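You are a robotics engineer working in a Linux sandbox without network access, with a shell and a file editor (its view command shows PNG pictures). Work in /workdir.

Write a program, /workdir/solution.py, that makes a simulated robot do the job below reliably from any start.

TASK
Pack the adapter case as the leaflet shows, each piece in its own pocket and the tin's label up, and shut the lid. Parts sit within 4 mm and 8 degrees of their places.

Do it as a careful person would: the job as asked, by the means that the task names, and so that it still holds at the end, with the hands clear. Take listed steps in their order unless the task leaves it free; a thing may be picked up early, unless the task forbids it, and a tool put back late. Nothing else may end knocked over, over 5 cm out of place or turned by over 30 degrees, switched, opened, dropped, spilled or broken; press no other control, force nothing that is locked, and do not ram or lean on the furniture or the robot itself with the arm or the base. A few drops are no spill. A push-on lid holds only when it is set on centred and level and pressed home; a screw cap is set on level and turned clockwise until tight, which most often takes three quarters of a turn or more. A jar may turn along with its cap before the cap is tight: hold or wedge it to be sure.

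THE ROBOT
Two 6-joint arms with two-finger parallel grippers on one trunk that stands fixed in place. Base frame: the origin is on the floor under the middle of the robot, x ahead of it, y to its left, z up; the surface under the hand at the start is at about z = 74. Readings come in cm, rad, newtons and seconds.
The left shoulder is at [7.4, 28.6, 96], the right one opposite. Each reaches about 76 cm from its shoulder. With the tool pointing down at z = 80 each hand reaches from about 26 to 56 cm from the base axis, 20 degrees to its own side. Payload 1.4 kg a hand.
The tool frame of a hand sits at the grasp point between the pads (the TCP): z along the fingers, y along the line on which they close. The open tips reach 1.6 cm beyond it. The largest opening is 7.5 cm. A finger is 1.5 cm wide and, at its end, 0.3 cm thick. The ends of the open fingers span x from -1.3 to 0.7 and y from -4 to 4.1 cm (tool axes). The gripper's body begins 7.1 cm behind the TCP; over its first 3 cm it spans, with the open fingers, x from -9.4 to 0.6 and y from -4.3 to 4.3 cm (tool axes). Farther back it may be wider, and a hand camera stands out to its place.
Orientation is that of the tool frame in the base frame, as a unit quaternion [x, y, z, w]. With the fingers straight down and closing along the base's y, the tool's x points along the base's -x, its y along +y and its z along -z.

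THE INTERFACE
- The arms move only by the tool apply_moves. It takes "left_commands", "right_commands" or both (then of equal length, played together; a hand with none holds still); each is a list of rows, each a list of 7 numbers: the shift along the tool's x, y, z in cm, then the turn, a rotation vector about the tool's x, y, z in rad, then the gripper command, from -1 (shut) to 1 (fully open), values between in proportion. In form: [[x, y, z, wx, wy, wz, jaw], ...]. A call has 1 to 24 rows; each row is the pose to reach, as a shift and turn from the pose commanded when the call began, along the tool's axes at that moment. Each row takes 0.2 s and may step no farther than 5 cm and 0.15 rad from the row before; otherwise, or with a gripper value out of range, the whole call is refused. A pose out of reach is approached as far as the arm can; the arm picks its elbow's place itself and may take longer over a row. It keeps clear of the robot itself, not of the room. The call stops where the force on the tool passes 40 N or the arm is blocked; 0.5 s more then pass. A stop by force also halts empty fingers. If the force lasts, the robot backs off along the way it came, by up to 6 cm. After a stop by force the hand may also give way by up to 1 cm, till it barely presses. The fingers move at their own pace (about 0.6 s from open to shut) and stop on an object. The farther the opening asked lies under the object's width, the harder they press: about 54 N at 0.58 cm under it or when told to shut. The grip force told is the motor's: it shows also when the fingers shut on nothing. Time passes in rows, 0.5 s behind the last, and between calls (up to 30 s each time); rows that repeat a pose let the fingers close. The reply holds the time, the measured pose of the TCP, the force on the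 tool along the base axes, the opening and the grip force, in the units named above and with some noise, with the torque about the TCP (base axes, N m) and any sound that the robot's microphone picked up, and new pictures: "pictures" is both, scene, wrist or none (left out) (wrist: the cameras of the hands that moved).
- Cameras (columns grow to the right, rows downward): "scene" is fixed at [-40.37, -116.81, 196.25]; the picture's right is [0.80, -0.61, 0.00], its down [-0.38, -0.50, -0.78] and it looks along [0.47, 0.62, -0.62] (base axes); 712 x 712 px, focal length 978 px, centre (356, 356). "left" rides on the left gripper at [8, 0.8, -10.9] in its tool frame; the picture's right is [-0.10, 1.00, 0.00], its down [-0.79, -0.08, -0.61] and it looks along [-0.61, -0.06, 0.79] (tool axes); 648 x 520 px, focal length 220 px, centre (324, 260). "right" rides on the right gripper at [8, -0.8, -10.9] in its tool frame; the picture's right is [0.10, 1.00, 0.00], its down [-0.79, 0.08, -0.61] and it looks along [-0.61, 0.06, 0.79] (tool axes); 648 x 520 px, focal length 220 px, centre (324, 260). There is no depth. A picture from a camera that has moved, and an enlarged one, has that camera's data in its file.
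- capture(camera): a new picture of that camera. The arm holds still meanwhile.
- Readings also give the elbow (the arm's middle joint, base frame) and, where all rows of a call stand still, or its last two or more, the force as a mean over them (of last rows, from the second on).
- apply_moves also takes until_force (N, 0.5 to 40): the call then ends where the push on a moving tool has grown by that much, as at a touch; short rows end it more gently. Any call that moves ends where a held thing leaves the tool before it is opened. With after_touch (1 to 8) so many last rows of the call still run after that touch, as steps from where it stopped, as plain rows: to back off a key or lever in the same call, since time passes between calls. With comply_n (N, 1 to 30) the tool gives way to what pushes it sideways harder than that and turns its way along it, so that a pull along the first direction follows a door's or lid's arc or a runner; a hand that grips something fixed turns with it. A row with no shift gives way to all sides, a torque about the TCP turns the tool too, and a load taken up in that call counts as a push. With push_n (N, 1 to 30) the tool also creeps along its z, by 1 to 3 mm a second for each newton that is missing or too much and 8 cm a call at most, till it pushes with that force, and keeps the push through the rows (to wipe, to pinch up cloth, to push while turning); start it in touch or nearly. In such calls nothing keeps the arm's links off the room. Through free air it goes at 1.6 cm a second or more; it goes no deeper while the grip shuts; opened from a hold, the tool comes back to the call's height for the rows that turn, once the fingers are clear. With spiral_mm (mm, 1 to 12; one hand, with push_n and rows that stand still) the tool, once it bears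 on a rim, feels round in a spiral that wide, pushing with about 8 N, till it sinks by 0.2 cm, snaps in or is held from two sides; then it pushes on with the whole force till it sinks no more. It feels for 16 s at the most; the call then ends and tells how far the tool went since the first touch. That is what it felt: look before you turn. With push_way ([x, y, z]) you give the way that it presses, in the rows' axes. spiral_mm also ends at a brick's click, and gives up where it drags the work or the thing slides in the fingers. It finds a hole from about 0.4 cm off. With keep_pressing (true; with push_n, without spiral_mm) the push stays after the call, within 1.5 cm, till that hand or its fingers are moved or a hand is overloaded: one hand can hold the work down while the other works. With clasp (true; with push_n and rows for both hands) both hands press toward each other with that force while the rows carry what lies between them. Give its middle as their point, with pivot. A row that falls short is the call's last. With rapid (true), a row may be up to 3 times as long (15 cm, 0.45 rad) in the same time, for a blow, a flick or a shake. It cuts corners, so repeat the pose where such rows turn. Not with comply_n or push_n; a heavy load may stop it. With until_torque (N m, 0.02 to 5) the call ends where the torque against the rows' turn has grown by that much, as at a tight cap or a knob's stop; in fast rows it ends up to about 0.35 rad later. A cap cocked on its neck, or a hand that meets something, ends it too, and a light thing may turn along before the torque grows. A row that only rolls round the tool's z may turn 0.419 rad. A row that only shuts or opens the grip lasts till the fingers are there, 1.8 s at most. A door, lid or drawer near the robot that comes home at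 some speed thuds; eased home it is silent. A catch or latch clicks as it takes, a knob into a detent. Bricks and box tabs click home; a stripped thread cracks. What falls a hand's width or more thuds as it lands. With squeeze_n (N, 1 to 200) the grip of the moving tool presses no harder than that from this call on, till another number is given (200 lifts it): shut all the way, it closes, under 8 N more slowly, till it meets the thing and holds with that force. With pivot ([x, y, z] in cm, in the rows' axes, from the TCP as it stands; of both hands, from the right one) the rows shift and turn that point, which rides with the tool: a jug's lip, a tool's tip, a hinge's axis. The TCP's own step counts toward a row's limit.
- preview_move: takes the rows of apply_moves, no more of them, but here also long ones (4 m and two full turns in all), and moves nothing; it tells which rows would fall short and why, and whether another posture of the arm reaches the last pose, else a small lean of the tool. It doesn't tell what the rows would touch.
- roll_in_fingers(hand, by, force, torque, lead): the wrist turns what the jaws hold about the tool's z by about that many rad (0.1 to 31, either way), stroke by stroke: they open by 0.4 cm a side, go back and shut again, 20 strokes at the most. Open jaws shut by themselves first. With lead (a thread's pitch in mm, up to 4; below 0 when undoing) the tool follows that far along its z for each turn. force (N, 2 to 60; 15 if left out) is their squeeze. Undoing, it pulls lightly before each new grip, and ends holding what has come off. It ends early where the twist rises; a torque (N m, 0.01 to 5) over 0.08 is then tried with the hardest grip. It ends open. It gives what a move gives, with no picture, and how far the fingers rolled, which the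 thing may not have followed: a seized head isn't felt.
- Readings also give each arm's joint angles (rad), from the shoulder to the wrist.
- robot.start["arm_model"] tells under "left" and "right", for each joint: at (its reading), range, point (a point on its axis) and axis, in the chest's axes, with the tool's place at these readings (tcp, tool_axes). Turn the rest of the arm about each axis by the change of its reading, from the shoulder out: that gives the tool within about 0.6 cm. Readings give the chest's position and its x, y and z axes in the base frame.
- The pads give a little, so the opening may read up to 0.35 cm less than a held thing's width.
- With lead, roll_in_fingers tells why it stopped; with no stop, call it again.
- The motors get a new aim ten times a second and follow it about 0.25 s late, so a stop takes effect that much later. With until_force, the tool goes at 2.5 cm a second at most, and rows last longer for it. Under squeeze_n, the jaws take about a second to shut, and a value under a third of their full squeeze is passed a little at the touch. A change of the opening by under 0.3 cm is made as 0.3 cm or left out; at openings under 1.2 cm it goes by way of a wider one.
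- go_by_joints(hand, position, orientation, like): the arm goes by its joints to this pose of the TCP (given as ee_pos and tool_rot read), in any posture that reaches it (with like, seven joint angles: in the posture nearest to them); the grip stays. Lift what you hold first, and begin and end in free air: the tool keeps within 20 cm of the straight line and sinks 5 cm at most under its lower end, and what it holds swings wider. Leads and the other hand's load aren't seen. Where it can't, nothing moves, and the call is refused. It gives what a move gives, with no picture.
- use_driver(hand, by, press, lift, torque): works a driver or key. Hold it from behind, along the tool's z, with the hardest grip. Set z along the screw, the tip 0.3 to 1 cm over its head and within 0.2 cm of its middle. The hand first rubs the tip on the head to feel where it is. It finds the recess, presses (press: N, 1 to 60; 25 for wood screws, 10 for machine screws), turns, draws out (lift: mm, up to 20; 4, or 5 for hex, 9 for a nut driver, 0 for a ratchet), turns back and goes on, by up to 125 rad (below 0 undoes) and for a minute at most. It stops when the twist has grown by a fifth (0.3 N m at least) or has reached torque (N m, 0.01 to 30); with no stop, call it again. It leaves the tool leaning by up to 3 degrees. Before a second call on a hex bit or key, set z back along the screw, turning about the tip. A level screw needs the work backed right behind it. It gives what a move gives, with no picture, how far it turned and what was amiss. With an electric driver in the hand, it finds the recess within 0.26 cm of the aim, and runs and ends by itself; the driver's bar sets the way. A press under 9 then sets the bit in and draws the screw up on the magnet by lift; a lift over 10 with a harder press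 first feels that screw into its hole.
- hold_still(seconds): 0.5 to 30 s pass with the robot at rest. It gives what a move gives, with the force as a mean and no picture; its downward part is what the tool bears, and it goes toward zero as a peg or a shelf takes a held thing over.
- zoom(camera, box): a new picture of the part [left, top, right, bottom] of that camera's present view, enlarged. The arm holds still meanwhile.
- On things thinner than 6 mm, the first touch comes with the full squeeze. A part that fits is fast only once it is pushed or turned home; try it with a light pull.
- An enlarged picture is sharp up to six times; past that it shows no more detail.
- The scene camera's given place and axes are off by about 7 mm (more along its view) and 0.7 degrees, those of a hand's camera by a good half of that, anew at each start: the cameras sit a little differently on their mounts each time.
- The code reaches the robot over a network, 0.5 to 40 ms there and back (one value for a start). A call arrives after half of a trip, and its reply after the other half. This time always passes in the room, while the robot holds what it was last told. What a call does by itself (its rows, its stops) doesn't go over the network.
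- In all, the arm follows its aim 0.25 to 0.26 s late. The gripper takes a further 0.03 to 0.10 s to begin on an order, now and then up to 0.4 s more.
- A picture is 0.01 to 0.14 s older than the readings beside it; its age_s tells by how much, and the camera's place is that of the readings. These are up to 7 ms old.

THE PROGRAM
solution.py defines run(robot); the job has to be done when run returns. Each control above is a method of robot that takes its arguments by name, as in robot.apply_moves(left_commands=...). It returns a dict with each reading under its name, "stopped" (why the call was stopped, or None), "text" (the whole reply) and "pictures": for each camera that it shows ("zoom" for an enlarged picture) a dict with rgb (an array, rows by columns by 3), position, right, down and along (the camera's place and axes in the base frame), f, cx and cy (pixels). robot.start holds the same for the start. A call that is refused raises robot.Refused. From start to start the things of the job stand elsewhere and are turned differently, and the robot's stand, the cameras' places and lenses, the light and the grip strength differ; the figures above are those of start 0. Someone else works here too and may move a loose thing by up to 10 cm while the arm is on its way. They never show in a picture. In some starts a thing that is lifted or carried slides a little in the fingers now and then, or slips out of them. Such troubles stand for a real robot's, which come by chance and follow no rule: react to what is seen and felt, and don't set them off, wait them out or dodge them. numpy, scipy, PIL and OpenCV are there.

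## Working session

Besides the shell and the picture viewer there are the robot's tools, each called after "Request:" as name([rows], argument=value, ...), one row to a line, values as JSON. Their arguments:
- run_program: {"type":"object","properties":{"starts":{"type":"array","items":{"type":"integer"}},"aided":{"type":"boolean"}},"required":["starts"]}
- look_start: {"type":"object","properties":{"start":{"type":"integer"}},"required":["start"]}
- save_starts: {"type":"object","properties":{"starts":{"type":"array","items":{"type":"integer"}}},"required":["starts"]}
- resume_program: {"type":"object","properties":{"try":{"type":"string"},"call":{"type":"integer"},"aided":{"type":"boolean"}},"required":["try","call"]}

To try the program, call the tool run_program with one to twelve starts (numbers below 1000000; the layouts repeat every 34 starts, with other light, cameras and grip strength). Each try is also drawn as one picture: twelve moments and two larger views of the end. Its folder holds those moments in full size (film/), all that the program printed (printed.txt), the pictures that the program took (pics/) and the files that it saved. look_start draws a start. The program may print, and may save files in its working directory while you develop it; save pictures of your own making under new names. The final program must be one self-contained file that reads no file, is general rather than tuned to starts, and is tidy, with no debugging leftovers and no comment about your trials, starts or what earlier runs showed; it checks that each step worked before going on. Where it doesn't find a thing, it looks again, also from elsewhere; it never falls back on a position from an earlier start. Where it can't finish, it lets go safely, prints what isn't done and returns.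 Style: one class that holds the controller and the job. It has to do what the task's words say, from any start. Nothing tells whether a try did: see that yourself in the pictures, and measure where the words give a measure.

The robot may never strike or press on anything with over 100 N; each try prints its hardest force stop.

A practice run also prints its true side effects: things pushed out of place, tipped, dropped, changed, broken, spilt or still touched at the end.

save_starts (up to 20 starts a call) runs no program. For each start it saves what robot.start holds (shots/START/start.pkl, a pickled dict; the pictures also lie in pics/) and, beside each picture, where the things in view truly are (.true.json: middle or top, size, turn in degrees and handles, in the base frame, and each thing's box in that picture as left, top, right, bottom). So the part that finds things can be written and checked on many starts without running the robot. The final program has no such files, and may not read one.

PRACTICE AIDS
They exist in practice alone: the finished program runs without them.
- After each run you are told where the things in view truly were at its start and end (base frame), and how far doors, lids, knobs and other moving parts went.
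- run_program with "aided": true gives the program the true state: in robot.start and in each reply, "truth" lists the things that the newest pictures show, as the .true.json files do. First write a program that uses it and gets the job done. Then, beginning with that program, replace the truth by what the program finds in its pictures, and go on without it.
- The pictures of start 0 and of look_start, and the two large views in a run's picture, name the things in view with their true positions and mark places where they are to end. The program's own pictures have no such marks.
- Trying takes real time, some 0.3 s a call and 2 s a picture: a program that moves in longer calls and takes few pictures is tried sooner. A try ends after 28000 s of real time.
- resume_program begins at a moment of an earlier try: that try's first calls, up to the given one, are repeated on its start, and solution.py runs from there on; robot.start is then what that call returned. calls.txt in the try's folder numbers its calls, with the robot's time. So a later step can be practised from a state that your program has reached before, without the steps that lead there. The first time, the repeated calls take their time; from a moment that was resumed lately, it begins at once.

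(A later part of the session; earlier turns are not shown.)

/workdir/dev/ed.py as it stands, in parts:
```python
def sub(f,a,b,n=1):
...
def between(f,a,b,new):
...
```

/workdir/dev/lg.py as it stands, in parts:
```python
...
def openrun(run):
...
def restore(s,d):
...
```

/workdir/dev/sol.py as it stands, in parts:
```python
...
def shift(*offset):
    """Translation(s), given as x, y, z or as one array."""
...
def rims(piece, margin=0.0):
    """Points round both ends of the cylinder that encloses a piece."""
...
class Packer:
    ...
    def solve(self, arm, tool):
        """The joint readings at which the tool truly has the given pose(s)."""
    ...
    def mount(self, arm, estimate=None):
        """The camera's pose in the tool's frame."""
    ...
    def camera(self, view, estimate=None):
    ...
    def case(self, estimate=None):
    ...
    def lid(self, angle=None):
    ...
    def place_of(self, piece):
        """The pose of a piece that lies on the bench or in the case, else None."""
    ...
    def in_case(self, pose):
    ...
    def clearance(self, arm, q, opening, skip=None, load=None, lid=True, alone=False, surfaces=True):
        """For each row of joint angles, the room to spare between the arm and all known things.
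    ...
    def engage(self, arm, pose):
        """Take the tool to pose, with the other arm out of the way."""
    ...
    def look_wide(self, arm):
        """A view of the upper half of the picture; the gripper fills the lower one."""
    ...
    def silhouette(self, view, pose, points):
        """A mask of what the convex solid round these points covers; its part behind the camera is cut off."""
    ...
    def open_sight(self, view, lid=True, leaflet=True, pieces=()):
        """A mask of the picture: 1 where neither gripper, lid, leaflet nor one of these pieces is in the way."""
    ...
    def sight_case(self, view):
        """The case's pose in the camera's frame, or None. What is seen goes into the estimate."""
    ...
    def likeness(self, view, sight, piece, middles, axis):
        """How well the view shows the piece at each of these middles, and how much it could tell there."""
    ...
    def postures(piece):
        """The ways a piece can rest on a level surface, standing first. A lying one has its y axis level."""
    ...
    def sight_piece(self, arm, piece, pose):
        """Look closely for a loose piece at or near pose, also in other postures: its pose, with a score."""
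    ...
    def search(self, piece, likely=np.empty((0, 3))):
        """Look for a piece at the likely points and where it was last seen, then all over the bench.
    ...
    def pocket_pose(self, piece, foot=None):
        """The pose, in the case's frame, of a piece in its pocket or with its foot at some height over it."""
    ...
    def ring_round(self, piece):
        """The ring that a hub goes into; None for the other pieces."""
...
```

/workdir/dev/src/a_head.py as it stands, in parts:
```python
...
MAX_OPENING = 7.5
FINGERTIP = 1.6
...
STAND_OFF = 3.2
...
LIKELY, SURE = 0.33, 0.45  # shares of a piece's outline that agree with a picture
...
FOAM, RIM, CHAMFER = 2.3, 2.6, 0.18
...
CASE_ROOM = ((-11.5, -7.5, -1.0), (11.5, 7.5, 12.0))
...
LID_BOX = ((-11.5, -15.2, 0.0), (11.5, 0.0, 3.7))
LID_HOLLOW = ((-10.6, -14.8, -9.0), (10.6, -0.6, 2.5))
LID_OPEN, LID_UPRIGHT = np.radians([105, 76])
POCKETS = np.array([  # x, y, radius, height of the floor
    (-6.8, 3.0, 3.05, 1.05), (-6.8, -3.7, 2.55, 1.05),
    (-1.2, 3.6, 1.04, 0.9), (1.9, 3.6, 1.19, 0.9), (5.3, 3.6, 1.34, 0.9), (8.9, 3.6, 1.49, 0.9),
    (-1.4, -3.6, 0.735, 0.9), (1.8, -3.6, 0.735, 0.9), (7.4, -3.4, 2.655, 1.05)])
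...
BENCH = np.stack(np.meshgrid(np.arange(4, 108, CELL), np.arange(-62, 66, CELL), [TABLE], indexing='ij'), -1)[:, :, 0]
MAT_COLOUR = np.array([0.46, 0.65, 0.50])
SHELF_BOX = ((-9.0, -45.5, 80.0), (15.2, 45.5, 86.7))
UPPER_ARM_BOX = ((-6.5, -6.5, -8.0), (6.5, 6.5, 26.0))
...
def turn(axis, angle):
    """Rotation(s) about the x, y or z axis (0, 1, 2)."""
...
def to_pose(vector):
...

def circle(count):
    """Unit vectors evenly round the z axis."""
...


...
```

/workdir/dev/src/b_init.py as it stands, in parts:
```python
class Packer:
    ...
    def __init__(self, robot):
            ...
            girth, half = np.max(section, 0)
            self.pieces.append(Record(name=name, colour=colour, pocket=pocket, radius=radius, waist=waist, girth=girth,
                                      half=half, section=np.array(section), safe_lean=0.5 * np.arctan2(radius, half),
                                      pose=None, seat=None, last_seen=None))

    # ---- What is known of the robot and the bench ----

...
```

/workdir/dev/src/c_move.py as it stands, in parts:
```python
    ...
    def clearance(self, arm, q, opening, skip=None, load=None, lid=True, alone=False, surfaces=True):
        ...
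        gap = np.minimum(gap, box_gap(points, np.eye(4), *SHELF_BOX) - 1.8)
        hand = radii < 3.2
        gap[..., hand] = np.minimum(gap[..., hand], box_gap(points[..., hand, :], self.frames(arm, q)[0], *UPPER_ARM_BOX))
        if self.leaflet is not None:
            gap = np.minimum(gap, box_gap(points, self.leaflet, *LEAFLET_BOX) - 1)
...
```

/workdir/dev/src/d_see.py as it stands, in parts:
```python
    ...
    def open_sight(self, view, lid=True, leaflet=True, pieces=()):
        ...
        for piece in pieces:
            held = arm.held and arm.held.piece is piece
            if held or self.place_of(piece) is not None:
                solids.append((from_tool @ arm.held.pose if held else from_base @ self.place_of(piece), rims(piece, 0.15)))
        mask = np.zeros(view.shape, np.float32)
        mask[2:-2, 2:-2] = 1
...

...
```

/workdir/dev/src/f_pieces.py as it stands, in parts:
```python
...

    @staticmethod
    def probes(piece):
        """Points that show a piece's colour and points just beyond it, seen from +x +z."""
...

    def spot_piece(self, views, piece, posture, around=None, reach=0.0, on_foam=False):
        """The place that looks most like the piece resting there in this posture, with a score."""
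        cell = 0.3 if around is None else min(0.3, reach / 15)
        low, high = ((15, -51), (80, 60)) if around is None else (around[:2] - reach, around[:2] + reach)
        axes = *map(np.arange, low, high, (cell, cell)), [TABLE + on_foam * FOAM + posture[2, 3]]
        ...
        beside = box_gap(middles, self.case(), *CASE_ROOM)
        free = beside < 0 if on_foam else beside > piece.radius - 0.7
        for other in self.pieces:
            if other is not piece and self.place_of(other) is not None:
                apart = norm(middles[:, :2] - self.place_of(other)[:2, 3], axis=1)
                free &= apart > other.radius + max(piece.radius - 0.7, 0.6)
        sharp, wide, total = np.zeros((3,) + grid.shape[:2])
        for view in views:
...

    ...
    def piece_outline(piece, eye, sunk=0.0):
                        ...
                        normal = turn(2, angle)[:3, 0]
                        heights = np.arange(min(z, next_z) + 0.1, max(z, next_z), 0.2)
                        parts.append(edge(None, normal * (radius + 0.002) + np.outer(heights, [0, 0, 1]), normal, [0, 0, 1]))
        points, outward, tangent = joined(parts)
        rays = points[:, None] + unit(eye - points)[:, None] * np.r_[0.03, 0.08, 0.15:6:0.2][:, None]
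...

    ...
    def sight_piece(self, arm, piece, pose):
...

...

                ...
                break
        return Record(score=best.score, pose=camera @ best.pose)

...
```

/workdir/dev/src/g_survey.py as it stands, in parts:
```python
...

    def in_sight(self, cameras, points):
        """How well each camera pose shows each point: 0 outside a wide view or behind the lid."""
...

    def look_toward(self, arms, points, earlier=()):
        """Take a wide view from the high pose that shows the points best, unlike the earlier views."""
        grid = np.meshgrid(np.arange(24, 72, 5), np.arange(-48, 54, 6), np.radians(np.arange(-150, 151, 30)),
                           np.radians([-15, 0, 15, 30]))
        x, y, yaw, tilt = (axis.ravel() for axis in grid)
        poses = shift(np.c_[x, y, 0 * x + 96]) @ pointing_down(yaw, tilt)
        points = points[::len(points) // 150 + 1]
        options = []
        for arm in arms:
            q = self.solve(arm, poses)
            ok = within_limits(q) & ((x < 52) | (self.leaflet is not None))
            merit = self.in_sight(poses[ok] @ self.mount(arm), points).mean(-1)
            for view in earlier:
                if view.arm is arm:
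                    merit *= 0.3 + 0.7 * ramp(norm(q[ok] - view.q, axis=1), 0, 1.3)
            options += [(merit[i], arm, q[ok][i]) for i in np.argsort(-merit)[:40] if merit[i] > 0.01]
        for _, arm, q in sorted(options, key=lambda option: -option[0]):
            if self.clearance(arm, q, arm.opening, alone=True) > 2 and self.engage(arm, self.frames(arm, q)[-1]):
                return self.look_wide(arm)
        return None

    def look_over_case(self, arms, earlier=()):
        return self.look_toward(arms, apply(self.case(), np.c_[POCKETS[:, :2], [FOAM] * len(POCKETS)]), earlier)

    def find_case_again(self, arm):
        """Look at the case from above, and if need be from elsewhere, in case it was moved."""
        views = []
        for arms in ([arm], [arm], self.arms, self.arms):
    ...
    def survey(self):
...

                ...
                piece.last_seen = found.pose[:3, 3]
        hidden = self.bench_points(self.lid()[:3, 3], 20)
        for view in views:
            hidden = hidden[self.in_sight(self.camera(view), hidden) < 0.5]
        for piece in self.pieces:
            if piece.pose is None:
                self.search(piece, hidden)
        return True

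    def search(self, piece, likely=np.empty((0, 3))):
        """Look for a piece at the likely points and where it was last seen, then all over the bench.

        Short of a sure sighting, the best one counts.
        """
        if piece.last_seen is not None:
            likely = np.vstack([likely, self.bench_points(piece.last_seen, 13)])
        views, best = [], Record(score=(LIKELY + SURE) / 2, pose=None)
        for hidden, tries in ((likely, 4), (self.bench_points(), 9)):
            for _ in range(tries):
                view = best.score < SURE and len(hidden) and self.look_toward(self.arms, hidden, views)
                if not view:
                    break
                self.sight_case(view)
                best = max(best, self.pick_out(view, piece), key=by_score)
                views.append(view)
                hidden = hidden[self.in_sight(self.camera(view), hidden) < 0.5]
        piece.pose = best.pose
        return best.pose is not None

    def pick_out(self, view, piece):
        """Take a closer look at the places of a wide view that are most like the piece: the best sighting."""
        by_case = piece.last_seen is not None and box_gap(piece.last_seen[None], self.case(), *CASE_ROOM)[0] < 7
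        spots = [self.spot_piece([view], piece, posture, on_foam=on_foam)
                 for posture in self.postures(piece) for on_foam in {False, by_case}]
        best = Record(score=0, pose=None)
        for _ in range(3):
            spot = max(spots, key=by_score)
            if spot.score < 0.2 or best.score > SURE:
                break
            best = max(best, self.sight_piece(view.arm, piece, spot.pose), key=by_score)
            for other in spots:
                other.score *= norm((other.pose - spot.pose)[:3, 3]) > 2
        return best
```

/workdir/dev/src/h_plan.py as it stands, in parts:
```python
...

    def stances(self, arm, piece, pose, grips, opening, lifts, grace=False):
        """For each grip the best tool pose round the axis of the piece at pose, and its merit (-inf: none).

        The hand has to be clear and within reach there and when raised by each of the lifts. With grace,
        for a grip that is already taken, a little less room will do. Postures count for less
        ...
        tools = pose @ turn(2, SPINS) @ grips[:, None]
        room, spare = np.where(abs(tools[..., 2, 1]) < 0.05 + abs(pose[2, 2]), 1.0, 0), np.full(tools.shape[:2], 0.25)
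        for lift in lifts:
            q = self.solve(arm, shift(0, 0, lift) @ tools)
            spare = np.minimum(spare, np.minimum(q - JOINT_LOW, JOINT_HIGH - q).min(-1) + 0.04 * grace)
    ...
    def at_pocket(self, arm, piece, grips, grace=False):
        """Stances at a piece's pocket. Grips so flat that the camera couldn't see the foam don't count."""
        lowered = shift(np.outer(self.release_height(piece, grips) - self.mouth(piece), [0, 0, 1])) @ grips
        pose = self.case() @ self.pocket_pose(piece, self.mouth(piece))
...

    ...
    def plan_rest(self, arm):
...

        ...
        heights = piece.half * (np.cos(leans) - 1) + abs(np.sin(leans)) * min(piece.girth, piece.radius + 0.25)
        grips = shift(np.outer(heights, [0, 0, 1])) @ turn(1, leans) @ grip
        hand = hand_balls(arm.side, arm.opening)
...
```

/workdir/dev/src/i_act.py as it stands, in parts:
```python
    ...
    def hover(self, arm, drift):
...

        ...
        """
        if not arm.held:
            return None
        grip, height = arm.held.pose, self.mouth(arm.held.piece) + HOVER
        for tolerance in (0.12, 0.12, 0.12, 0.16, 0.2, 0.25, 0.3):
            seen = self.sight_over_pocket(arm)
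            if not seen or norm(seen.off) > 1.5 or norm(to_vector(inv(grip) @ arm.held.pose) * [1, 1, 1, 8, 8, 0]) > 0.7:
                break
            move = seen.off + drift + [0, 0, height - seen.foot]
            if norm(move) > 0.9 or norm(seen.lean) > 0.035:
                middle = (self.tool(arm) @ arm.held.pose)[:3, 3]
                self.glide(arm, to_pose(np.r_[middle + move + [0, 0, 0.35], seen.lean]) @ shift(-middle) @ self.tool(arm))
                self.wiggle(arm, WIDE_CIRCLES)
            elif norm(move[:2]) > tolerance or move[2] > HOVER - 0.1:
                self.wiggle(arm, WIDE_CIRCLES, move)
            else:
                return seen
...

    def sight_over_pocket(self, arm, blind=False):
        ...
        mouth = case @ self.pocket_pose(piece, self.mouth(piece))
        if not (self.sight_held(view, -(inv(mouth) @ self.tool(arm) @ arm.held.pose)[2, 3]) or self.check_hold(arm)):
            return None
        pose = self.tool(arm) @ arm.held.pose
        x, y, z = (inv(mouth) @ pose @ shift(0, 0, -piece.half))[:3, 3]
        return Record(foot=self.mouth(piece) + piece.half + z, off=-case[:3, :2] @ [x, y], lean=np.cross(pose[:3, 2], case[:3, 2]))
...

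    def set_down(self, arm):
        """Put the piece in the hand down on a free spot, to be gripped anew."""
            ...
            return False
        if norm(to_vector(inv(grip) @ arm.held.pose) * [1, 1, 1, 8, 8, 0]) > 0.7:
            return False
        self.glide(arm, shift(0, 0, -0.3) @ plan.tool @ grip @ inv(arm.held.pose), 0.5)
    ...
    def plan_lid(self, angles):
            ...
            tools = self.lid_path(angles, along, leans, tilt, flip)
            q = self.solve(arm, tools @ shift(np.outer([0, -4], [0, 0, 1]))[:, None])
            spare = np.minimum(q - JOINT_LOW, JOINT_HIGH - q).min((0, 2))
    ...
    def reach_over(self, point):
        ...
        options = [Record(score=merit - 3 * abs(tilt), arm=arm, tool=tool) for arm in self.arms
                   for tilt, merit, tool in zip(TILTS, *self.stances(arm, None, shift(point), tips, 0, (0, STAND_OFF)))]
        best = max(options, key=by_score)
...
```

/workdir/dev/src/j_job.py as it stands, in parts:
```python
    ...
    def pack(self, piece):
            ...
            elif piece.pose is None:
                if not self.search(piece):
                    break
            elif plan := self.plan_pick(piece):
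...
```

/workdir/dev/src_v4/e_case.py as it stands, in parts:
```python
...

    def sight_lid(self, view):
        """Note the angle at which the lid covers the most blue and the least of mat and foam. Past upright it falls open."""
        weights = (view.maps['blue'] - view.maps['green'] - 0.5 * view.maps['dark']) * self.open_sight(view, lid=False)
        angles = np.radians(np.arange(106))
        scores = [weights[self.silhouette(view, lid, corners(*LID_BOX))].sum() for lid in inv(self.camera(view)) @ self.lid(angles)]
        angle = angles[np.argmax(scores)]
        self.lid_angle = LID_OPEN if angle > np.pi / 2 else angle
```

```bash
cd /workdir/dev; cat > w2.py <<'E'
from lg import *
import re
def contrast(P,v,p,pose):
    m=P.silhouette(v,inv(P.camera(v))@pose,rims(p));o=P.silhouette(v,inv(P.camera(v))@pose,rims(p,0.7))&~P.silhouette(v,inv(P.camera(v))@pose,rims(p,0.15))
    s=P.open_sight(v,lid=False)>0;c=v.maps[p.colour]
    return c[m&s].mean(),c[o&s].mean(),v.maps['green'][o&s].mean()
for run in sys.argv[1:]:
    s,L=openrun(run);T=open(glob.glob(f'../runs/{run}*')[0]+'/trace.txt').read().split('\n');n=0
    for i,l in enumerate(T):
        m=re.search(r"pick_out \['(.*?)'\] \('(.*?)', array\(\[(.*?)\]\), '(.*?)'",l)
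        if not m or float(m[2])<0.39: continue
        j=i
        while not T[j].startswith('  view'): j-=1
        k=int(T[j].split()[1]);P,v,p=restore(s,L[k]);p=[q for q in P.pieces if q.name==m[1]][0];pos=np.array(eval(m[3]));p.pose=None
        P.look_at=lambda *a:v;P.__dict__.pop('x',None)
        lying=abs(float(m[4]))<0.5
        r=P.sight_piece(v.arm,p,shift(*pos[:2],74+2.3*P.in_case(shift(pos)))@P.postures(p)[int(lying)])
        lk=P.likeness(v,P.open_sight(v,lid=False),p,r.pose[None,:3,3],r.pose[:3,2])
        print(run,k,m[1],m[2],pos,m[4],'| %.2f'%r.score,r.pose[:3,3],'like %.2f'%lk[0][0],np.array(contrast(P,v,p,r.pose)),flush=True);n+=1
        if n>9: break
E
python w2.py 028_start42 026_start0 026_start22 027_start17 027_start3 028_start66 028_start46 2>&1 | cut -c1-170
```

```text
028_start42 10 small hub 0.47 [28.5 15.  74.9] 0.01 | 0.48 [28.68 14.75 75.29] like 0.48 [0.92 0.4  0.58]
028_start42 37 small hub 0.47 [21.4 25.2 75.7] 0.24 | 0.47 [21.58 25.3  76.42] like 0.01 [0.81 0.29 0.3 ]
028_start42 57 small hub 0.52 [ 13.7 -31.1  75.7] -0.14 | 0.52 [ 13.72 -30.78  75.52] like 0.13 [0.84 0.45 0.38]
/workdir/dev/w2.py:6: RuntimeWarning: Mean of empty slice.
  return c[m&s].mean(),c[o&s].mean(),v.maps['green'][o&s].mean()
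numpy/_core/_methods.py:144: RuntimeWarning: invalid value encountered in d
  ret = ret.dtype.type(ret / rcount)
028_start42 67 small hub 0.39 [43.3 60.2 75.3] -0.05 | 0.00 [43.3  60.2  75.73] like 0.00 [nan nan nan]
028_start42 158 small hub 0.53 [ 13.6 -31.   75.4] -0.15 | 0.51 [ 13.57 -30.44  75.57] like 0.13 [0.75 0.38 0.34]
028_start42 160 small hub 0.53 [ 13.5 -34.1  74.7] -0.15 | 0.52 [ 13.62 -33.65  75.55] like 0.07 [1.   0.45 0.32]
028_start42 171 small hub 0.42 [51.1 60.4 75.1] -0.01 | 0.00 [51.1  60.4  75.73] like 0.00 [nan nan nan]
028_start42 183 small hub 0.50 [ 23.2 -10.6  76.6] 0.00 | 0.51 [21.52 -9.87 76.08] like -0.20 [1. 1. 0.]
028_start42 197 small hub 0.39 [55.1 60.4 75.2] -0.02 | 0.00 [55.1  60.4  75.73] like 0.00 [nan nan nan]
028_start42 199 small hub 0.52 [ 13.6 -31.   75.4] -0.14 | 0.52 [ 13.62 -30.49  75.71] like 0.07 [0.92 0.51 0.37]
026_start0 12 red sleeve 0.62 [ 32.3 -27.   75. ] 0.00 | 0.62 [ 32.25 -27.03  75.38] like 0.64 [0.91 0.   1.  ]
026_start0 32 first adapter 0.70 [ 27.4 -24.   76.2] 1.00 | 0.70 [ 27.35 -24.    76.17] like 0.41 [0.29 0.   1.  ]
026_start0 59 small hub 0.66 [37.4 35.2 75.9] 1.00 | 0.66 [37.41 35.22 75.87] like 0.62 [0.84 0.   1.  ]
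026_start0 72 blue sleeve 0.80 [34.3  2.  77.8] 1.00 | 0.80 [34.31  1.97 77.76] like 0.60 [0.77 0.   0.  ]
026_start22 12 red sleeve 0.74 [ 51.6 -40.9  74.6] -0.00 | 0.74 [ 51.59 -40.86  74.63] like 0.81 [0.9 0.  1. ]
026_start22 38 first adapter 0.67 [ 36.4 -17.8  76.1] 1.00 | 0.67 [ 36.38 -17.79  76.05] like 0.94 [0.5  0.   0.94]
026_start22 64 small hub 0.71 [38.6 43.2 75.6] 0.01 | 0.71 [38.65 43.24 75.58] like 0.71 [0.87 0.04 1.  ]
026_start22 82 blue sleeve 0.77 [49.   0.1 78. ] 1.00 | 0.77 [49.    0.12 78.  ] like 0.73 [0.96 0.   0.  ]
027_start17 22 large hub 0.58 [33.8 30.7 75.9] -0.01 | 0.58 [33.79 30.72 75.87] like 0.93 [0.96 0.07 1.  ]
027_start17 46 red sleeve 0.62 [34.4 10.7 76. ] 0.04 | 0.48 [34.16 10.16 76.74] like 0.33 [0.58 0.14 0.  ]
027_start17 48 red sleeve 0.63 [34.4 10.8 76. ] -0.01 | 0.67 [34.39 10.8  76.03] like 0.50 [0.85 0.   0.  ]
027_start17 50 red sleeve 0.63 [34.4 10.8 76.1] -0.01 | 0.65 [34.41 10.81 76.05] like 0.50 [0.87 0.   0.  ]
027_start17 52 red sleeve 0.63 [34.4 10.8 76.1] -0.01 | 0.66 [34.38 10.78 76.05] like 0.50 [0.85 0.   0.  ]
027_start17 54 red sleeve 0.66 [34.4 10.5 76.1] 0.00 | 0.66 [34.42 10.54 76.12] like 0.45 [0.91 0.   0.  ]
027_start17 59 first adapter 0.64 [ 34.8 -18.2  76.2] 1.00 | 0.64 [ 34.78 -18.32  76.11] like 0.65 [0.39 0.   1.  ]
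027_start17 136 tin 0.69 [28.3 22.9 75.2] 1.00 | 0.69 [28.27 22.91 75.18] like 0.85 [0.54 0.   1.  ]
027_start17 141 tin 0.71 [33.9  7.1 77.8] 0.98 | 0.71 [33.94  7.06 77.84] like 0.29 [0.34 0.03 0.  ]
027_start3 22 large hub 0.57 [48.  27.5 75.7] -0.06 | 0.52 [47.8  27.48 76.06] like 0.53 [0.74 0.01 1.  ]
027_start3 26 large hub 0.46 [47.9 27.3 75.9] 0.00 | 0.53 [47.94 27.28 75.89] like 0.97 [0.96 0.02 1.  ]
027_start3 50 red sleeve 0.59 [42.1  8.1 77. ] -0.44 | 0.39 [42.07  7.56 78.41] like 0.31 [0.6  0.14 0.  ]
027_start3 56 red sleeve 0.51 [41.8  7.9 77.1] -0.49 | 0.46 [42.64  7.71 77.03] like 0.31 [0.61 0.21 0.  ]
027_start3 75 first adapter 0.53 [41.6  4.4 77.4] 1.00 | 0.55 [41.72  4.4  77.21] like 0.58 [0.66 0.09 0.  ]
027_start3 95 second adapter 0.44 [ 43.4 -40.6  75. ] -0.00 | 0.44 [ 43.45 -40.61  74.96] like 0.57 [0.5 0.  1. ]
027_start3 97 second adapter 0.55 [ 43.9 -40.7  75.6] -0.01 | 0.56 [ 43.92 -40.6   75.61] like 0.50 [0.45 0.   1.  ]
027_start3 135 tin 0.41 [35.   3.3 76.8] 1.00 | 0.45 [35.01  3.41 76.75] like 0.72 [0.5  0.   0.04]
027_start3 154 tin 0.45 [35.   3.3 76.8] 0.99 | 0.47 [35.02  3.38 76.75] like 0.73 [0.5  0.   0.04]
027_start3 168 tin 0.40 [35.6  2.1 77.8] 0.95 | 0.40 [35.65  2.09 77.75] like 0.72 [0.49 0.03 0.04]
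028_start66 25 small ring 0.70 [30.5 45.4 75.1] 1.00 | 0.70 [30.54 45.35 75.15] like 0.95 [0.42 0.   1.  ]
028_start66 106 first adapter 0.41 [33.9 -7.9 74.9] 0.01 | 0.37 [33.85 -7.92 74.89] like 0.46 [0.41 0.   1.  ]
028_start66 108 first adapter 0.51 [34.2 -8.  74.8] 0.01 | 0.51 [34.16 -8.01 74.83] like 0.61 [0.43 0.   1.  ]
028_start66 113 first adapter 0.65 [29.  -1.3 76.4] 1.00 | 0.65 [29.03 -1.25 76.35] like 0.79 [0.51 0.   1.  ]
028_start66 128 second adapter 0.50 [34.1 -8.  74.9] -0.01 | 0.54 [34.06 -8.   74.96] like 0.51 [0.35 0.   1.  ]
028_start66 138 second adapter 0.50 [ 34.5 -12.2  75.3] -0.01 | 0.50 [ 34.51 -12.17  75.29] like 0.62 [0.41 0.   1.  ]
028_start66 144 second adapter 0.48 [ 34.5 -12.2  75.3] -0.01 | 0.48 [ 34.54 -12.23  75.28] like 0.51 [0.42 0.   1.  ]
028_start66 150 second adapter 0.49 [ 34.5 -12.2  75.3] -0.01 | 0.49 [ 34.51 -12.19  75.29] like 0.50 [0.42 0.   1.  ]
028_start66 156 second adapter 0.49 [ 34.6 -12.2  75.3] -0.01 | 0.49 [ 34.57 -12.16  75.29] like 0.50 [0.42 0.   1.  ]
028_start66 162 second adapter 0.49 [ 34.5 -12.2  75.3] -0.01 | 0.49 [ 34.51 -12.17  75.29] like 0.50 [0.42 0.   1.  ]
028_start46 117 blue sleeve 0.81 [34.1  2.1 75.7] 1.00 | 0.81 [34.08  2.1  75.73] like 0.97 [0.93 0.   1.  ]
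028_start46 200 blue sleeve 0.81 [34.2  1.8 75.6] 1.00 | 0.81 [34.2   1.78 75.56] like 0.97 [0.89 0.   1.  ]
028_start46 292 first adapter 0.70 [ 49.7 -13.4  76.1] 1.00 | 0.70 [ 49.68 -13.41  76.07] like 0.76 [0.44 0.   1.  ]
028_start46 306 second adapter 0.61 [50.7 -4.  76.1] 1.00 | 0.61 [50.69 -3.98 76.08] like 0.82 [0.52 0.   0.59]
028_start46 314 second adapter 0.59 [50.5 -3.9 76.1] 1.00 | 0.59 [50.53 -3.93 76.07] like 0.79 [0.5  0.03 0.59]
028_start46 324 second adapter 0.60 [50.7 -3.6 76.1] 1.00 | 0.60 [50.67 -3.58 76.06] like 0.83 [0.5  0.01 0.71]
028_start46 334 second adapter 0.58 [47.3 -0.3 75. ] 0.01 | 0.59 [47.3  -0.33 74.98] like 0.47 [0.37 0.08 0.59]
028_start46 337 second adapter 0.46 [49.1 -7.2 74.9] 0.00 | 0.46 [49.1  -7.24 74.93] like 0.57 [0.51 0.   1.  ]
028_start46 360 tin 0.44 [45.2  0.3 75. ] 1.00 | 0.45 [45.26  0.26 74.92] like 0.93 [0.82 0.   0.97]
028_start46 372 tin 0.39 [44.9  0.3 75.9] 1.00 | 0.39 [44.86  0.33 75.95] like 0.92 [0.82 0.   0.98]
```

```bash
cd /workdir/dev; python - <<'E'
from ed import *
between('g_survey.py','    def look_toward(','    def look_over_case','''    def look_toward(self, arms, points, earlier=()):
        """Take a wide view from the pose that shows the points best, unlike the earlier views.

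        Low and steep poses, which see behind the lid, count for less and need the leaflet's place known.
        """
        grid = np.meshgrid(np.arange(24, 78, 5), np.arange(-48, 54, 6), (88, 96),
                           np.radians(np.arange(-150, 151, 30)), np.radians(np.arange(-15, 61, 15)))
        x, y, z, yaw, tilt = (axis.ravel() for axis in grid)
        poses, plain = shift(np.c_[x, y, z]) @ pointing_down(yaw, tilt), (z > 90) & (tilt < 0.6)
        points = points[::len(points) // 150 + 1]
        options = []
        for arm in arms:
            q = self.solve(arm, poses)
            ok = within_limits(q) & (plain & (x < 52) | (self.leaflet is not None))
            q, merit = q[ok], self.in_sight(poses[ok] @ self.mount(arm), points).mean(-1) * (0.7 + 0.3 * plain[ok])
            for view in earlier:
                if view.arm is arm:
                    merit *= 0.3 + 0.7 * ramp(norm(q - view.q, axis=1), 0, 1.3)
            best = np.argsort(-merit)[:150]
            best = best[(merit[best] > 0.01) & (self.clearance(arm, q[best], arm.opening, alone=True) > 2)]
            options += [Record(score=merit[i], arm=arm, pose=poses[ok][i]) for i in best[:10]]
        for option in sorted(options, key=by_score, reverse=True):
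            if self.engage(option.arm, option.pose):
                return self.look_wide(option.arm)
        return None

''')
between('g_survey.py','        hidden = self.bench_points(self.lid()[:3, 3], 20)',None,'''        for piece in self.pieces:
            if piece.pose is None:
                self.search(piece)
        return True

    def search(self, piece):
        """Look for a piece where it was last seen, then behind the lid, then all over the bench.

        Short of a sure sighting, the best one counts.
        """
        points = BENCH[::5, ::5].reshape(-1, 3) + [0, 0, 2]
        points = points[((points[:, :2] > WORK_AREA[0]) & (points[:, :2] < WORK_AREA[1])).all(1)]
        nearby = [] if piece.last_seen is None else points[norm((points - piece.last_seen)[:, :2], axis=1) < 13]
        behind = points[box_gap(points, self.case(), *BEHIND_LID) < 0]
        views, best = [], Record(score=(LIKELY + SURE) / 2, pose=None)
        for hidden, tries in ((nearby, 4), (behind, 4), (points, 9)):
            for _ in range(tries):
                view = best.score < SURE and len(hidden) and self.look_toward(self.arms, hidden, views)
                if not view:
                    break
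                self.sight_case(view)
                best = max(best, self.pick_out(view, piece), key=by_score)
                views.append(view)
                hidden = hidden[self.in_sight(self.camera(view), hidden) < 0.5]
        piece.pose = best.pose
        return best.pose is not None

    def pick_out(self, view, piece):
        """Take a closer look at the places of a wide view that are most like the piece: the best sighting."""
        by_case = piece.last_seen is not None and box_gap(piece.last_seen[None], self.case(), *CASE_ROOM)[0] < 7
        spots = [self.spot_piece([view], piece, posture, on_foam=on_foam)
                 for posture in self.postures(piece) for on_foam in {False, by_case}]
        best = Record(score=0, pose=None)
        for _ in range(3):
            spot = max(spots, key=by_score)
            if spot.score < 0.2 or best.score > SURE:
                break
            seen = self.sight_piece(view.arm, piece, spot.pose)
            middle, axis = seen.pose[None, :3, 3], seen.pose[:3, 2]
            colour, _ = self.likeness(seen.view, self.open_sight(seen.view, lid=False), piece, middle, axis)
            if colour[0] > 0.2 and self.vacant(piece, middle)[0]:
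                best = max(best, seen, key=by_score)
            for other in spots:
                other.score *= norm((other.pose - spot.pose)[:3, 3]) > 2
        return best
''')
between('g_survey.py','    @staticmethod\n    def bench_points','    def in_sight','')
sub('f_pieces.py','''        free = beside < 0 if on_foam else beside > piece.radius - 0.7
        for other in self.pieces:
            if other is not piece and self.place_of(other) is not None:
                apart = norm(middles[:, :2] - self.place_of(other)[:2, 3], axis=1)
                free &= apart > other.radius + max(piece.radius - 0.7, 0.6)
''','''        free = (beside < 0 if on_foam else beside > piece.radius - 0.7) & self.vacant(piece, middles)
''')
sub('f_pieces.py','''    def spot_piece(self''','''    def vacant(self, piece, middles):
        """For each of these middles, whether the other pieces leave room for the piece there."""
        free = np.ones(len(middles), bool)
        for other in self.pieces:
            if other is not piece and other is not self.ring_round(piece) and self.place_of(other) is not None:
                apart = norm(middles[:, :2] - self.place_of(other)[:2, 3], axis=1)
                free &= apart > other.radius + max(piece.radius - 0.7, 0.6)
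        return free

    def spot_piece(self''')
sub('f_pieces.py',"((15, -51), (80, 60)) if around","WORK_AREA if around")
sub('f_pieces.py',"return Record(score=best.score, pose=camera @ best.pose)","return Record(score=best.score, pose=camera @ best.pose, view=view)")
sub('a_head.py',"MAT_COLOUR =","WORK_AREA = ((16, -51), (80, 57))\nMAT_COLOUR =")
sub('a_head.py',"LID_OPEN, LID_UPRIGHT =","BEHIND_LID = ((-14.0, 12.0, 0.0), (14.0, 25.0, 4.0))\nLID_OPEN, LID_UPRIGHT =")
sub('j_job.py','''                if not self.search(piece):
''','''                if not (self.fell_home(piece) or self.search(piece)):
''')
sub('i_act.py','''    def set_down(self''','''    def fell_home(self, piece):
        """Whether a piece that was lost over its pocket turns out to sit in it."""
        seat = self.pocket_pose(piece)
        if piece.last_seen is None or norm(piece.last_seen[:2] - (self.case() @ seat)[:2, 3]) > 3:
            return False
        piece.seat = seat
        return self.inspect([piece])

    def set_down(self''')
E
grep -n "bench_points" src/*.py; ./build.sh hook_log.py
```

```text
1755 ../solution.py
```

```bash
cd /workdir/dev; awk 'length>120 {print FILENAME":"FNR": "$0}' src/*.py
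```

```text
src/a_head.py:242:     slope = sum((cv2.Sobel(plane, -1, 1, 0) + 1j * cv2.Sobel(plane, -1, 0, 1))**2 for plane in cv2.split(np.sqrt(rgb + 0.02)))
src/c_move.py:29:         gap[..., hand] = np.minimum(gap[..., hand], box_gap(points[..., hand, :], self.frames(arm, q)[0], *UPPER_ARM_BOX))
src/c_move.py:163:         return self.send(arm, shift(circles + ramp(time, 0, 0.2) * move + ramp(time, 0.15, 0.65) * [0, 0, -sink]) @ arm.aim)
src/d_see.py:73:                 solids.append((from_tool @ arm.held.pose if held else from_base @ self.place_of(piece), rims(piece, 0.15)))
src/e_case.py:65:             fit = self.fit_outline(view, from_base @ spot.pose, self.case_outline, widths, np.array([2, 2, 2, 0.07, 0.07, 0.1]), sight)
src/e_case.py:112:         """Note the angle at which the lid covers the most blue and the least of mat and foam. Past upright it falls open."""
src/e_case.py:115:         scores = [weights[self.silhouette(view, lid, corners(*LID_BOX))].sum() for lid in inv(self.camera(view)) @ self.lid(angles)]
src/f_pieces.py:13:         overview = self.develop(Record(q=None, opening=None, gain=1.0), [scene['rgb']], scene['f'], (scene['cx'], scene['cy']))
src/f_pieces.py:27:             return ring * (piece.radius - 0.35) + top, np.vstack([ring * (piece.radius + 0.45), ring * (piece.radius - 1.15)]) + top
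src/f_pieces.py:61:         lying = shift(0, 0, min(piece.girth, piece.radius + 0.25)) @ turn(2, np.radians(np.arange(0, 180, 22.5))) @ turn(1, np.pi / 2)
src/f_pieces.py:106:                         parts.append(edge(None, normal * (radius + 0.002) + np.outer(heights, [0, 0, 1]), normal, [0, 0, 1]))
src/h_plan.py:11:         return next((other for other in self.pieces if other.pocket == piece.pocket and other.radius > piece.radius), None)
src/h_plan.py:21:         return np.clip(max(self.mouth(piece), RIM - 0.15) + 0.35 - tips, POCKETS[piece.pocket, 3] + 0.15, self.mouth(piece) - 0.2)
src/h_plan.py:28:         return shift(0, 0, piece.waist) @ pointing_down(0 * tilts, tilts) @ shift(np.outer(overlap - FINGERTIP, [0, 0, 1]))
src/h_plan.py:72:         merit, tools = self.stances(arm, piece, pose, lowered, 2 * piece.radius + 0.5, (0, STAND_OFF / 2, STAND_OFF), grace)
src/h_plan.py:90:             merits = [self.at_bench(arm, piece, spot, grips[fits])[0].max() for arm, fits in zip(self.arms, fitting) if fits.any()]
src/i_act.py:50:         if arm.held and not self.sight_held(self.look_at(arm, (self.tool(arm) @ arm.held.pose)[:3, 3], arm.held.piece.girth + 1.5)):
src/i_act.py:95:             if not seen or norm(seen.off) > 1.5 or norm(to_vector(inv(grip) @ arm.held.pose) * [1, 1, 1, 8, 8, 0]) > 0.7:
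src/i_act.py:100:                 self.glide(arm, to_pose(np.r_[middle + move + [0, 0, 0.35], seen.lean]) @ shift(-middle) @ self.tool(arm))
src/i_act.py:126:         return Record(foot=self.mouth(piece) + piece.half + z, off=-case[:3, :2] @ [x, y], lean=np.cross(pose[:3, 2], case[:3, 2]))
src/i_act.py:155:             view = pieces and self.look_toward(self.arms, np.array([self.place_of(piece)[:3, 3] for piece in pieces]), views)
src/i_act.py:202:         return (self.case() @ shift(rim) @ turn(0, lean) @ turn(1, np.pi) @ shift(np.c_[0 * slack, MAX_OPENING / 2 - slack, depth])
src/i_act.py:207:         bounds = [np.radians([low, high]) for low in (-15, 5, 20, 35, 45) for high in (-15, -5, 5, 20, 35, 50) if low <= high]
src/i_act.py:209:         for arm, along, leans, tilt, flip in product(self.arms, (-9.3, -3.9, 3.9, 9.3), bounds, (0, -0.4, 0.4, -0.7, 0.7), (0, np.pi)):
src/i_act.py:218:                 ok = (np.maximum(box_gap(points, lids, *LID_BOX), -box_gap(points, lids, *LID_HOLLOW)) - radii).min(-1) > -0.3
src/i_act.py:303:         gaps = [piece_gap(points, piece.pose, piece) for piece in self.pieces if piece.pose is not None and not self.in_case(piece.pose)]
src/i_act.py:308:         """The shift of the tin's pocket, and the way of the pull, that frees a piece best; the case turns as it slides."""
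```

```bash
cd /workdir/dev; cp -r src src_v5; python - <<'E'
from ed import *
sub('a_head.py','''    slope = sum((cv2.Sobel(plane, -1, 1, 0) + 1j * cv2.Sobel(plane, -1, 0, 1))**2 for plane in cv2.split(np.sqrt(rgb + 0.02)))
''','''    planes = cv2.split(np.sqrt(rgb + 0.02))
    slope = sum((cv2.Sobel(plane, -1, 1, 0) + 1j * cv2.Sobel(plane, -1, 0, 1))**2 for plane in planes)
''')
sub('c_move.py','''        hand = radii < 3.2
        gap[..., hand] = np.minimum(gap[..., hand], box_gap(points[..., hand, :], self.frames(arm, q)[0], *UPPER_ARM_BOX))
''','''        hand, upper_arm = radii < 3.2, self.frames(arm, q)[0]
        gap[..., hand] = np.minimum(gap[..., hand], box_gap(points[..., hand, :], upper_arm, *UPPER_ARM_BOX))
''')
sub('c_move.py','''        return self.send(arm, shift(circles + ramp(time, 0, 0.2) * move + ramp(time, 0.15, 0.65) * [0, 0, -sink]) @ arm.aim)
''','''        way = ramp(time, 0, 0.2) * move + ramp(time, 0.15, 0.65) * [0, 0, -sink]
        return self.send(arm, shift(way + circles) @ arm.aim)
''')
sub('d_see.py','''            held = arm.held and arm.held.piece is piece
            if held or self.place_of(piece) is not None:
                solids.append((from_tool @ arm.held.pose if held else from_base @ self.place_of(piece), rims(piece, 0.15)))
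''','''            if arm.held and arm.held.piece is piece:
                solids.append((from_tool @ arm.held.pose, rims(piece, 0.15)))
            elif self.place_of(piece) is not None:
                solids.append((from_base @ self.place_of(piece), rims(piece, 0.15)))
''')
sub('e_case.py','''self.case_outline, widths, np.array([2, 2, 2, 0.07, 0.07, 0.1]), sight)''','''self.case_outline, widths,
                                   np.array([2, 2, 2, 0.07, 0.07, 0.1]), sight)''')
between('e_case.py','    def sight_lid',None,'''    def sight_lid(self, view):
        """Note the angle at which the lid covers most blue and least mat and foam. Past upright it falls open."""
        weights = (view.maps['blue'] - view.maps['green'] - 0.5 * view.maps['dark']) * self.open_sight(view, lid=False)
        angles = np.arange(0, LID_OPEN, np.radians(1))
        lids = inv(self.camera(view)) @ self.lid(angles)
        angle = angles[np.argmax([weights[self.silhouette(view, lid, corners(*LID_BOX))].sum() for lid in lids])]
        self.lid_angle = LID_OPEN if angle > np.pi / 2 else angle

''')
sub('f_pieces.py','''        overview = self.develop(Record(q=None, opening=None, gain=1.0), [scene['rgb']], scene['f'], (scene['cx'], scene['cy']))
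''','''        stand = Record(q=None, opening=None, gain=1.0)
        overview = self.develop(stand, [scene['rgb']], scene['f'], (scene['cx'], scene['cy']))
''')
sub('f_pieces.py','''            return ring * (piece.radius - 0.35) + top, np.vstack([ring * (piece.radius + 0.45), ring * (piece.radius - 1.15)]) + top
''','''            beside = np.vstack([ring * (piece.radius + 0.45), ring * (piece.radius - 1.15)])
            return ring * (piece.radius - 0.35) + top, beside + top
''')
sub('f_pieces.py','''        lying = shift(0, 0, min(piece.girth, piece.radius + 0.25)) @ turn(2, np.radians(np.arange(0, 180, 22.5))) @ turn(1, np.pi / 2)
''','''        lying = shift(0, 0, piece.flank) @ turn(2, np.radians(np.arange(0, 180, 22.5))) @ turn(1, np.pi / 2)
''')
sub('h_plan.py','min(piece.girth, piece.radius + 0.25)','piece.flank')
sub('b_init.py','''            self.pieces.append(Record(name=name, colour=colour, pocket=pocket, radius=radius, waist=waist, girth=girth,
                                      half=half, section=np.array(section), safe_lean=0.5 * np.arctan2(radius, half),
                                      pose=None, seat=None, last_seen=None))
''','''            self.pieces.append(Record(
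                name=name, colour=colour, pocket=pocket, radius=radius, waist=waist, section=np.array(section),
                girth=girth, half=half, flank=min(girth, radius + 0.25), safe_lean=0.5 * np.arctan2(radius, half),
                pose=None, seat=None, last_seen=None))
''')
sub('f_pieces.py','''                        heights = np.arange(min(z, next_z) + 0.1, max(z, next_z), 0.2)
                        parts.append(edge(None, normal * (radius + 0.002) + np.outer(heights, [0, 0, 1]), normal, [0, 0, 1]))
''','''                        line = upward(np.arange(min(z, next_z) + 0.1, max(z, next_z), 0.2))
                        parts.append(edge(None, line + normal * (radius + 0.002), normal, [0, 0, 1]))
''')
sub('a_head.py','''def circle(count):''','''def upward(heights):
    """Vectors of these lengths along the z axis."""
    return np.outer(heights, [0, 0, 1])


def circle(count):''')
sub('h_plan.py','''        return next((other for other in self.pieces if other.pocket == piece.pocket and other.radius > piece.radius), None)
''','''        rings = (other for other in self.pieces if other.pocket == piece.pocket and other.radius > piece.radius)
        return next(rings, None)
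''')
sub('h_plan.py','''        return np.clip(max(self.mouth(piece), RIM - 0.15) + 0.35 - tips, POCKETS[piece.pocket, 3] + 0.15, self.mouth(piece) - 0.2)
''','''        floor, mouth = POCKETS[piece.pocket, 3], self.mouth(piece)
        return np.clip(max(mouth, RIM - 0.15) + 0.35 - tips, floor + 0.15, mouth - 0.2)
''')
sub('h_plan.py','shift(np.outer(overlap - FINGERTIP, [0, 0, 1]))','shift(upward(overlap - FINGERTIP))')
sub('h_plan.py','shift(np.outer(self.release_height(piece, grips) - self.mouth(piece), [0, 0, 1]))','shift(upward(self.release_height(piece, grips) - self.mouth(piece)))')
sub('h_plan.py','shift(np.outer(heights, [0, 0, 1]))','shift(upward(heights))')
sub('i_act.py','shift(np.outer([0, -4], [0, 0, 1]))','shift(upward([0, -4]))')
sub('h_plan.py','def stances(self, arm, piece, pose, grips, opening, lifts, grace=False):','def stances(self, arm, piece, pose, grips, opening, grace=False):')
sub('h_plan.py','there and when raised by each of the lifts. With grace,','there and on the way down to it. With grace,')
sub('h_plan.py','''        room, spare = np.where(abs(tools[..., 2, 1]) < 0.05 + abs(pose[2, 2]), 1.0, 0), np.full(tools.shape[:2], 0.25)
''','''        room, spare = np.where(abs(tools[..., 2, 1]) < 0.05 + abs(pose[2, 2]), 1.0, 0), np.full(tools.shape[:2], 0.25)
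        lifts = np.linspace(0, STAND_OFF, 3)
''')
sub('h_plan.py',' (0, STAND_OFF / 2, STAND_OFF),','',0)
sub('i_act.py','tips, 0, (0, STAND_OFF)))]','tips, 0))]')
sub('h_plan.py','''            merits = [self.at_bench(arm, piece, spot, grips[fits])[0].max() for arm, fits in zip(self.arms, fitting) if fits.any()]
''','''            merits = [self.at_bench(arm, piece, spot, grips[fits])[0].max()
                      for arm, fits in zip(self.arms, fitting) if fits.any()]
''')
sub('i_act.py','''        if arm.held and not self.sight_held(self.look_at(arm, (self.tool(arm) @ arm.held.pose)[:3, 3], arm.held.piece.girth + 1.5)):
            self.set_opening(arm, 0)
            return False
        return arm.held is not None
''','''        if not arm.held:
            return False
        if self.sight_held(self.look_at(arm, self.held_pose(arm)[:3, 3], arm.held.piece.girth + 1.5)):
            return True
        self.set_opening(arm, 0)
        return False

    def held_pose(self, arm):
        return self.tool(arm) @ arm.held.pose

    @staticmethod
    def has_slid(arm, grip):
        """Whether the piece in the hand has slid or swung far from the pose grip."""
        return norm(to_vector(inv(grip) @ arm.held.pose) * [1, 1, 1, 8, 8, 0]) > 0.7
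''')
sub('i_act.py','''or norm(to_vector(inv(grip) @ arm.held.pose) * [1, 1, 1, 8, 8, 0]) > 0.7:
                break''','''or self.has_slid(arm, grip):
                break''')
sub('i_act.py','''        if norm(to_vector(inv(grip) @ arm.held.pose) * [1, 1, 1, 8, 8, 0]) > 0.7:
            return False''','''        if self.has_slid(arm, grip):
            return False''')
sub('i_act.py','''                middle = (self.tool(arm) @ arm.held.pose)[:3, 3]
                self.glide(arm, to_pose(np.r_[middle + move + [0, 0, 0.35], seen.lean]) @ shift(-middle) @ self.tool(arm))
''','''                middle = self.held_pose(arm)[:3, 3]
                correction = to_pose(np.r_[middle + move + [0, 0, 0.35], seen.lean]) @ shift(-middle)
                self.glide(arm, correction @ self.tool(arm))
''')
sub('i_act.py','-(inv(mouth) @ self.tool(arm) @ arm.held.pose)[2, 3]','-(inv(mouth) @ self.held_pose(arm))[2, 3]')
sub('i_act.py','''        pose = self.tool(arm) @ arm.held.pose
        x, y, z''','''        pose = self.held_pose(arm)
        x, y, z''')
sub('i_act.py','''off=-case[:3, :2] @ [x, y], lean=''','''off=-case[:3, :2] @ [x, y],
                      lean=''')
sub('i_act.py','''            view = pieces and self.look_toward(self.arms, np.array([self.place_of(piece)[:3, 3] for piece in pieces]), views)
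''','''            middles = np.array([self.place_of(piece)[:3, 3] for piece in pieces])
            view = pieces and self.look_toward(self.arms, middles, views)
''')
sub('i_act.py','''        return (self.case() @ shift(rim) @ turn(0, lean) @ turn(1, np.pi) @ shift(np.c_[0 * slack, MAX_OPENING / 2 - slack, depth])
                @ turn(1, tilt) @ turn(2, flip) @ shift(0, 0, -FINGERTIP))
''','''        tips = shift(rim) @ turn(0, lean) @ turn(1, np.pi) @ shift(np.c_[0 * slack, MAX_OPENING / 2 - slack, depth])
        return self.case() @ tips @ turn(1, tilt) @ turn(2, flip) @ shift(0, 0, -FINGERTIP)
''')
sub('i_act.py','''        bounds = [np.radians([low, high]) for low in (-15, 5, 20, 35, 45) for high in (-15, -5, 5, 20, 35, 50) if low <= high]
''','''        bounds = np.radians([(low, high) for low in (-15, 5, 20, 35, 45) for high in (-15, -5, 5, 20, 35, 50)
                             if low <= high])
        holds = product(self.arms, (-9.3, -3.9, 3.9, 9.3), bounds, (0, -0.4, 0.4, -0.7, 0.7), (0, np.pi))
''')
sub('i_act.py','''in product(self.arms, (-9.3, -3.9, 3.9, 9.3), bounds, (0, -0.4, 0.4, -0.7, 0.7), (0, np.pi)):''','in holds:')
sub('i_act.py','''                ok = (np.maximum(box_gap(points, lids, *LID_BOX), -box_gap(points, lids, *LID_HOLLOW)) - radii).min(-1) > -0.3
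''','''                gaps = np.maximum(box_gap(points, lids, *LID_BOX), -box_gap(points, lids, *LID_HOLLOW))
                ok = (gaps - radii).min(-1) > -0.3
''')
sub('i_act.py','''        gaps = [piece_gap(points, piece.pose, piece) for piece in self.pieces if piece.pose is not None and not self.in_case(piece.pose)]
''','''        gaps = [piece_gap(points, piece.pose, piece) for piece in self.pieces
                if piece.pose is not None and not self.in_case(piece.pose)]
''')
sub('i_act.py','''"""The shift of the tin's pocket, and the way of the pull, that frees a piece best; the case turns as it slides."""''','''"""The pull on the tin's pocket that frees a piece best; the case turns as it slides."""''')
E
awk 'length>120 {print FILENAME":"FNR": "$0}' src/*.py; ./build.sh hook_log.py; python -m pyflakes ../solution.py 2>&1 | head; sed -i 's/for p,o in zip(P.pieces,d\[.pieces.\]): p.pose/for p,o in zip(P.pieces,d["pieces"]): p.pose/' lg.py; timeout 500 python q4.py "[8,12,33]"
```

```text
1789 ../solution.py
python3.13: No module named pyflakes
8 l29 l0 l0 ? r44 l8 r35 l15 l0 l0 l0 4s slow 0.6
12 l15 l29 l15 l35 r15 r22 l0 r0LR r29 l22 l0 9s slow 1.2
33 l29 l0 l22 l8 r15 r40LR r0 r0 r40 r29 l35 9s slow 1.4
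```

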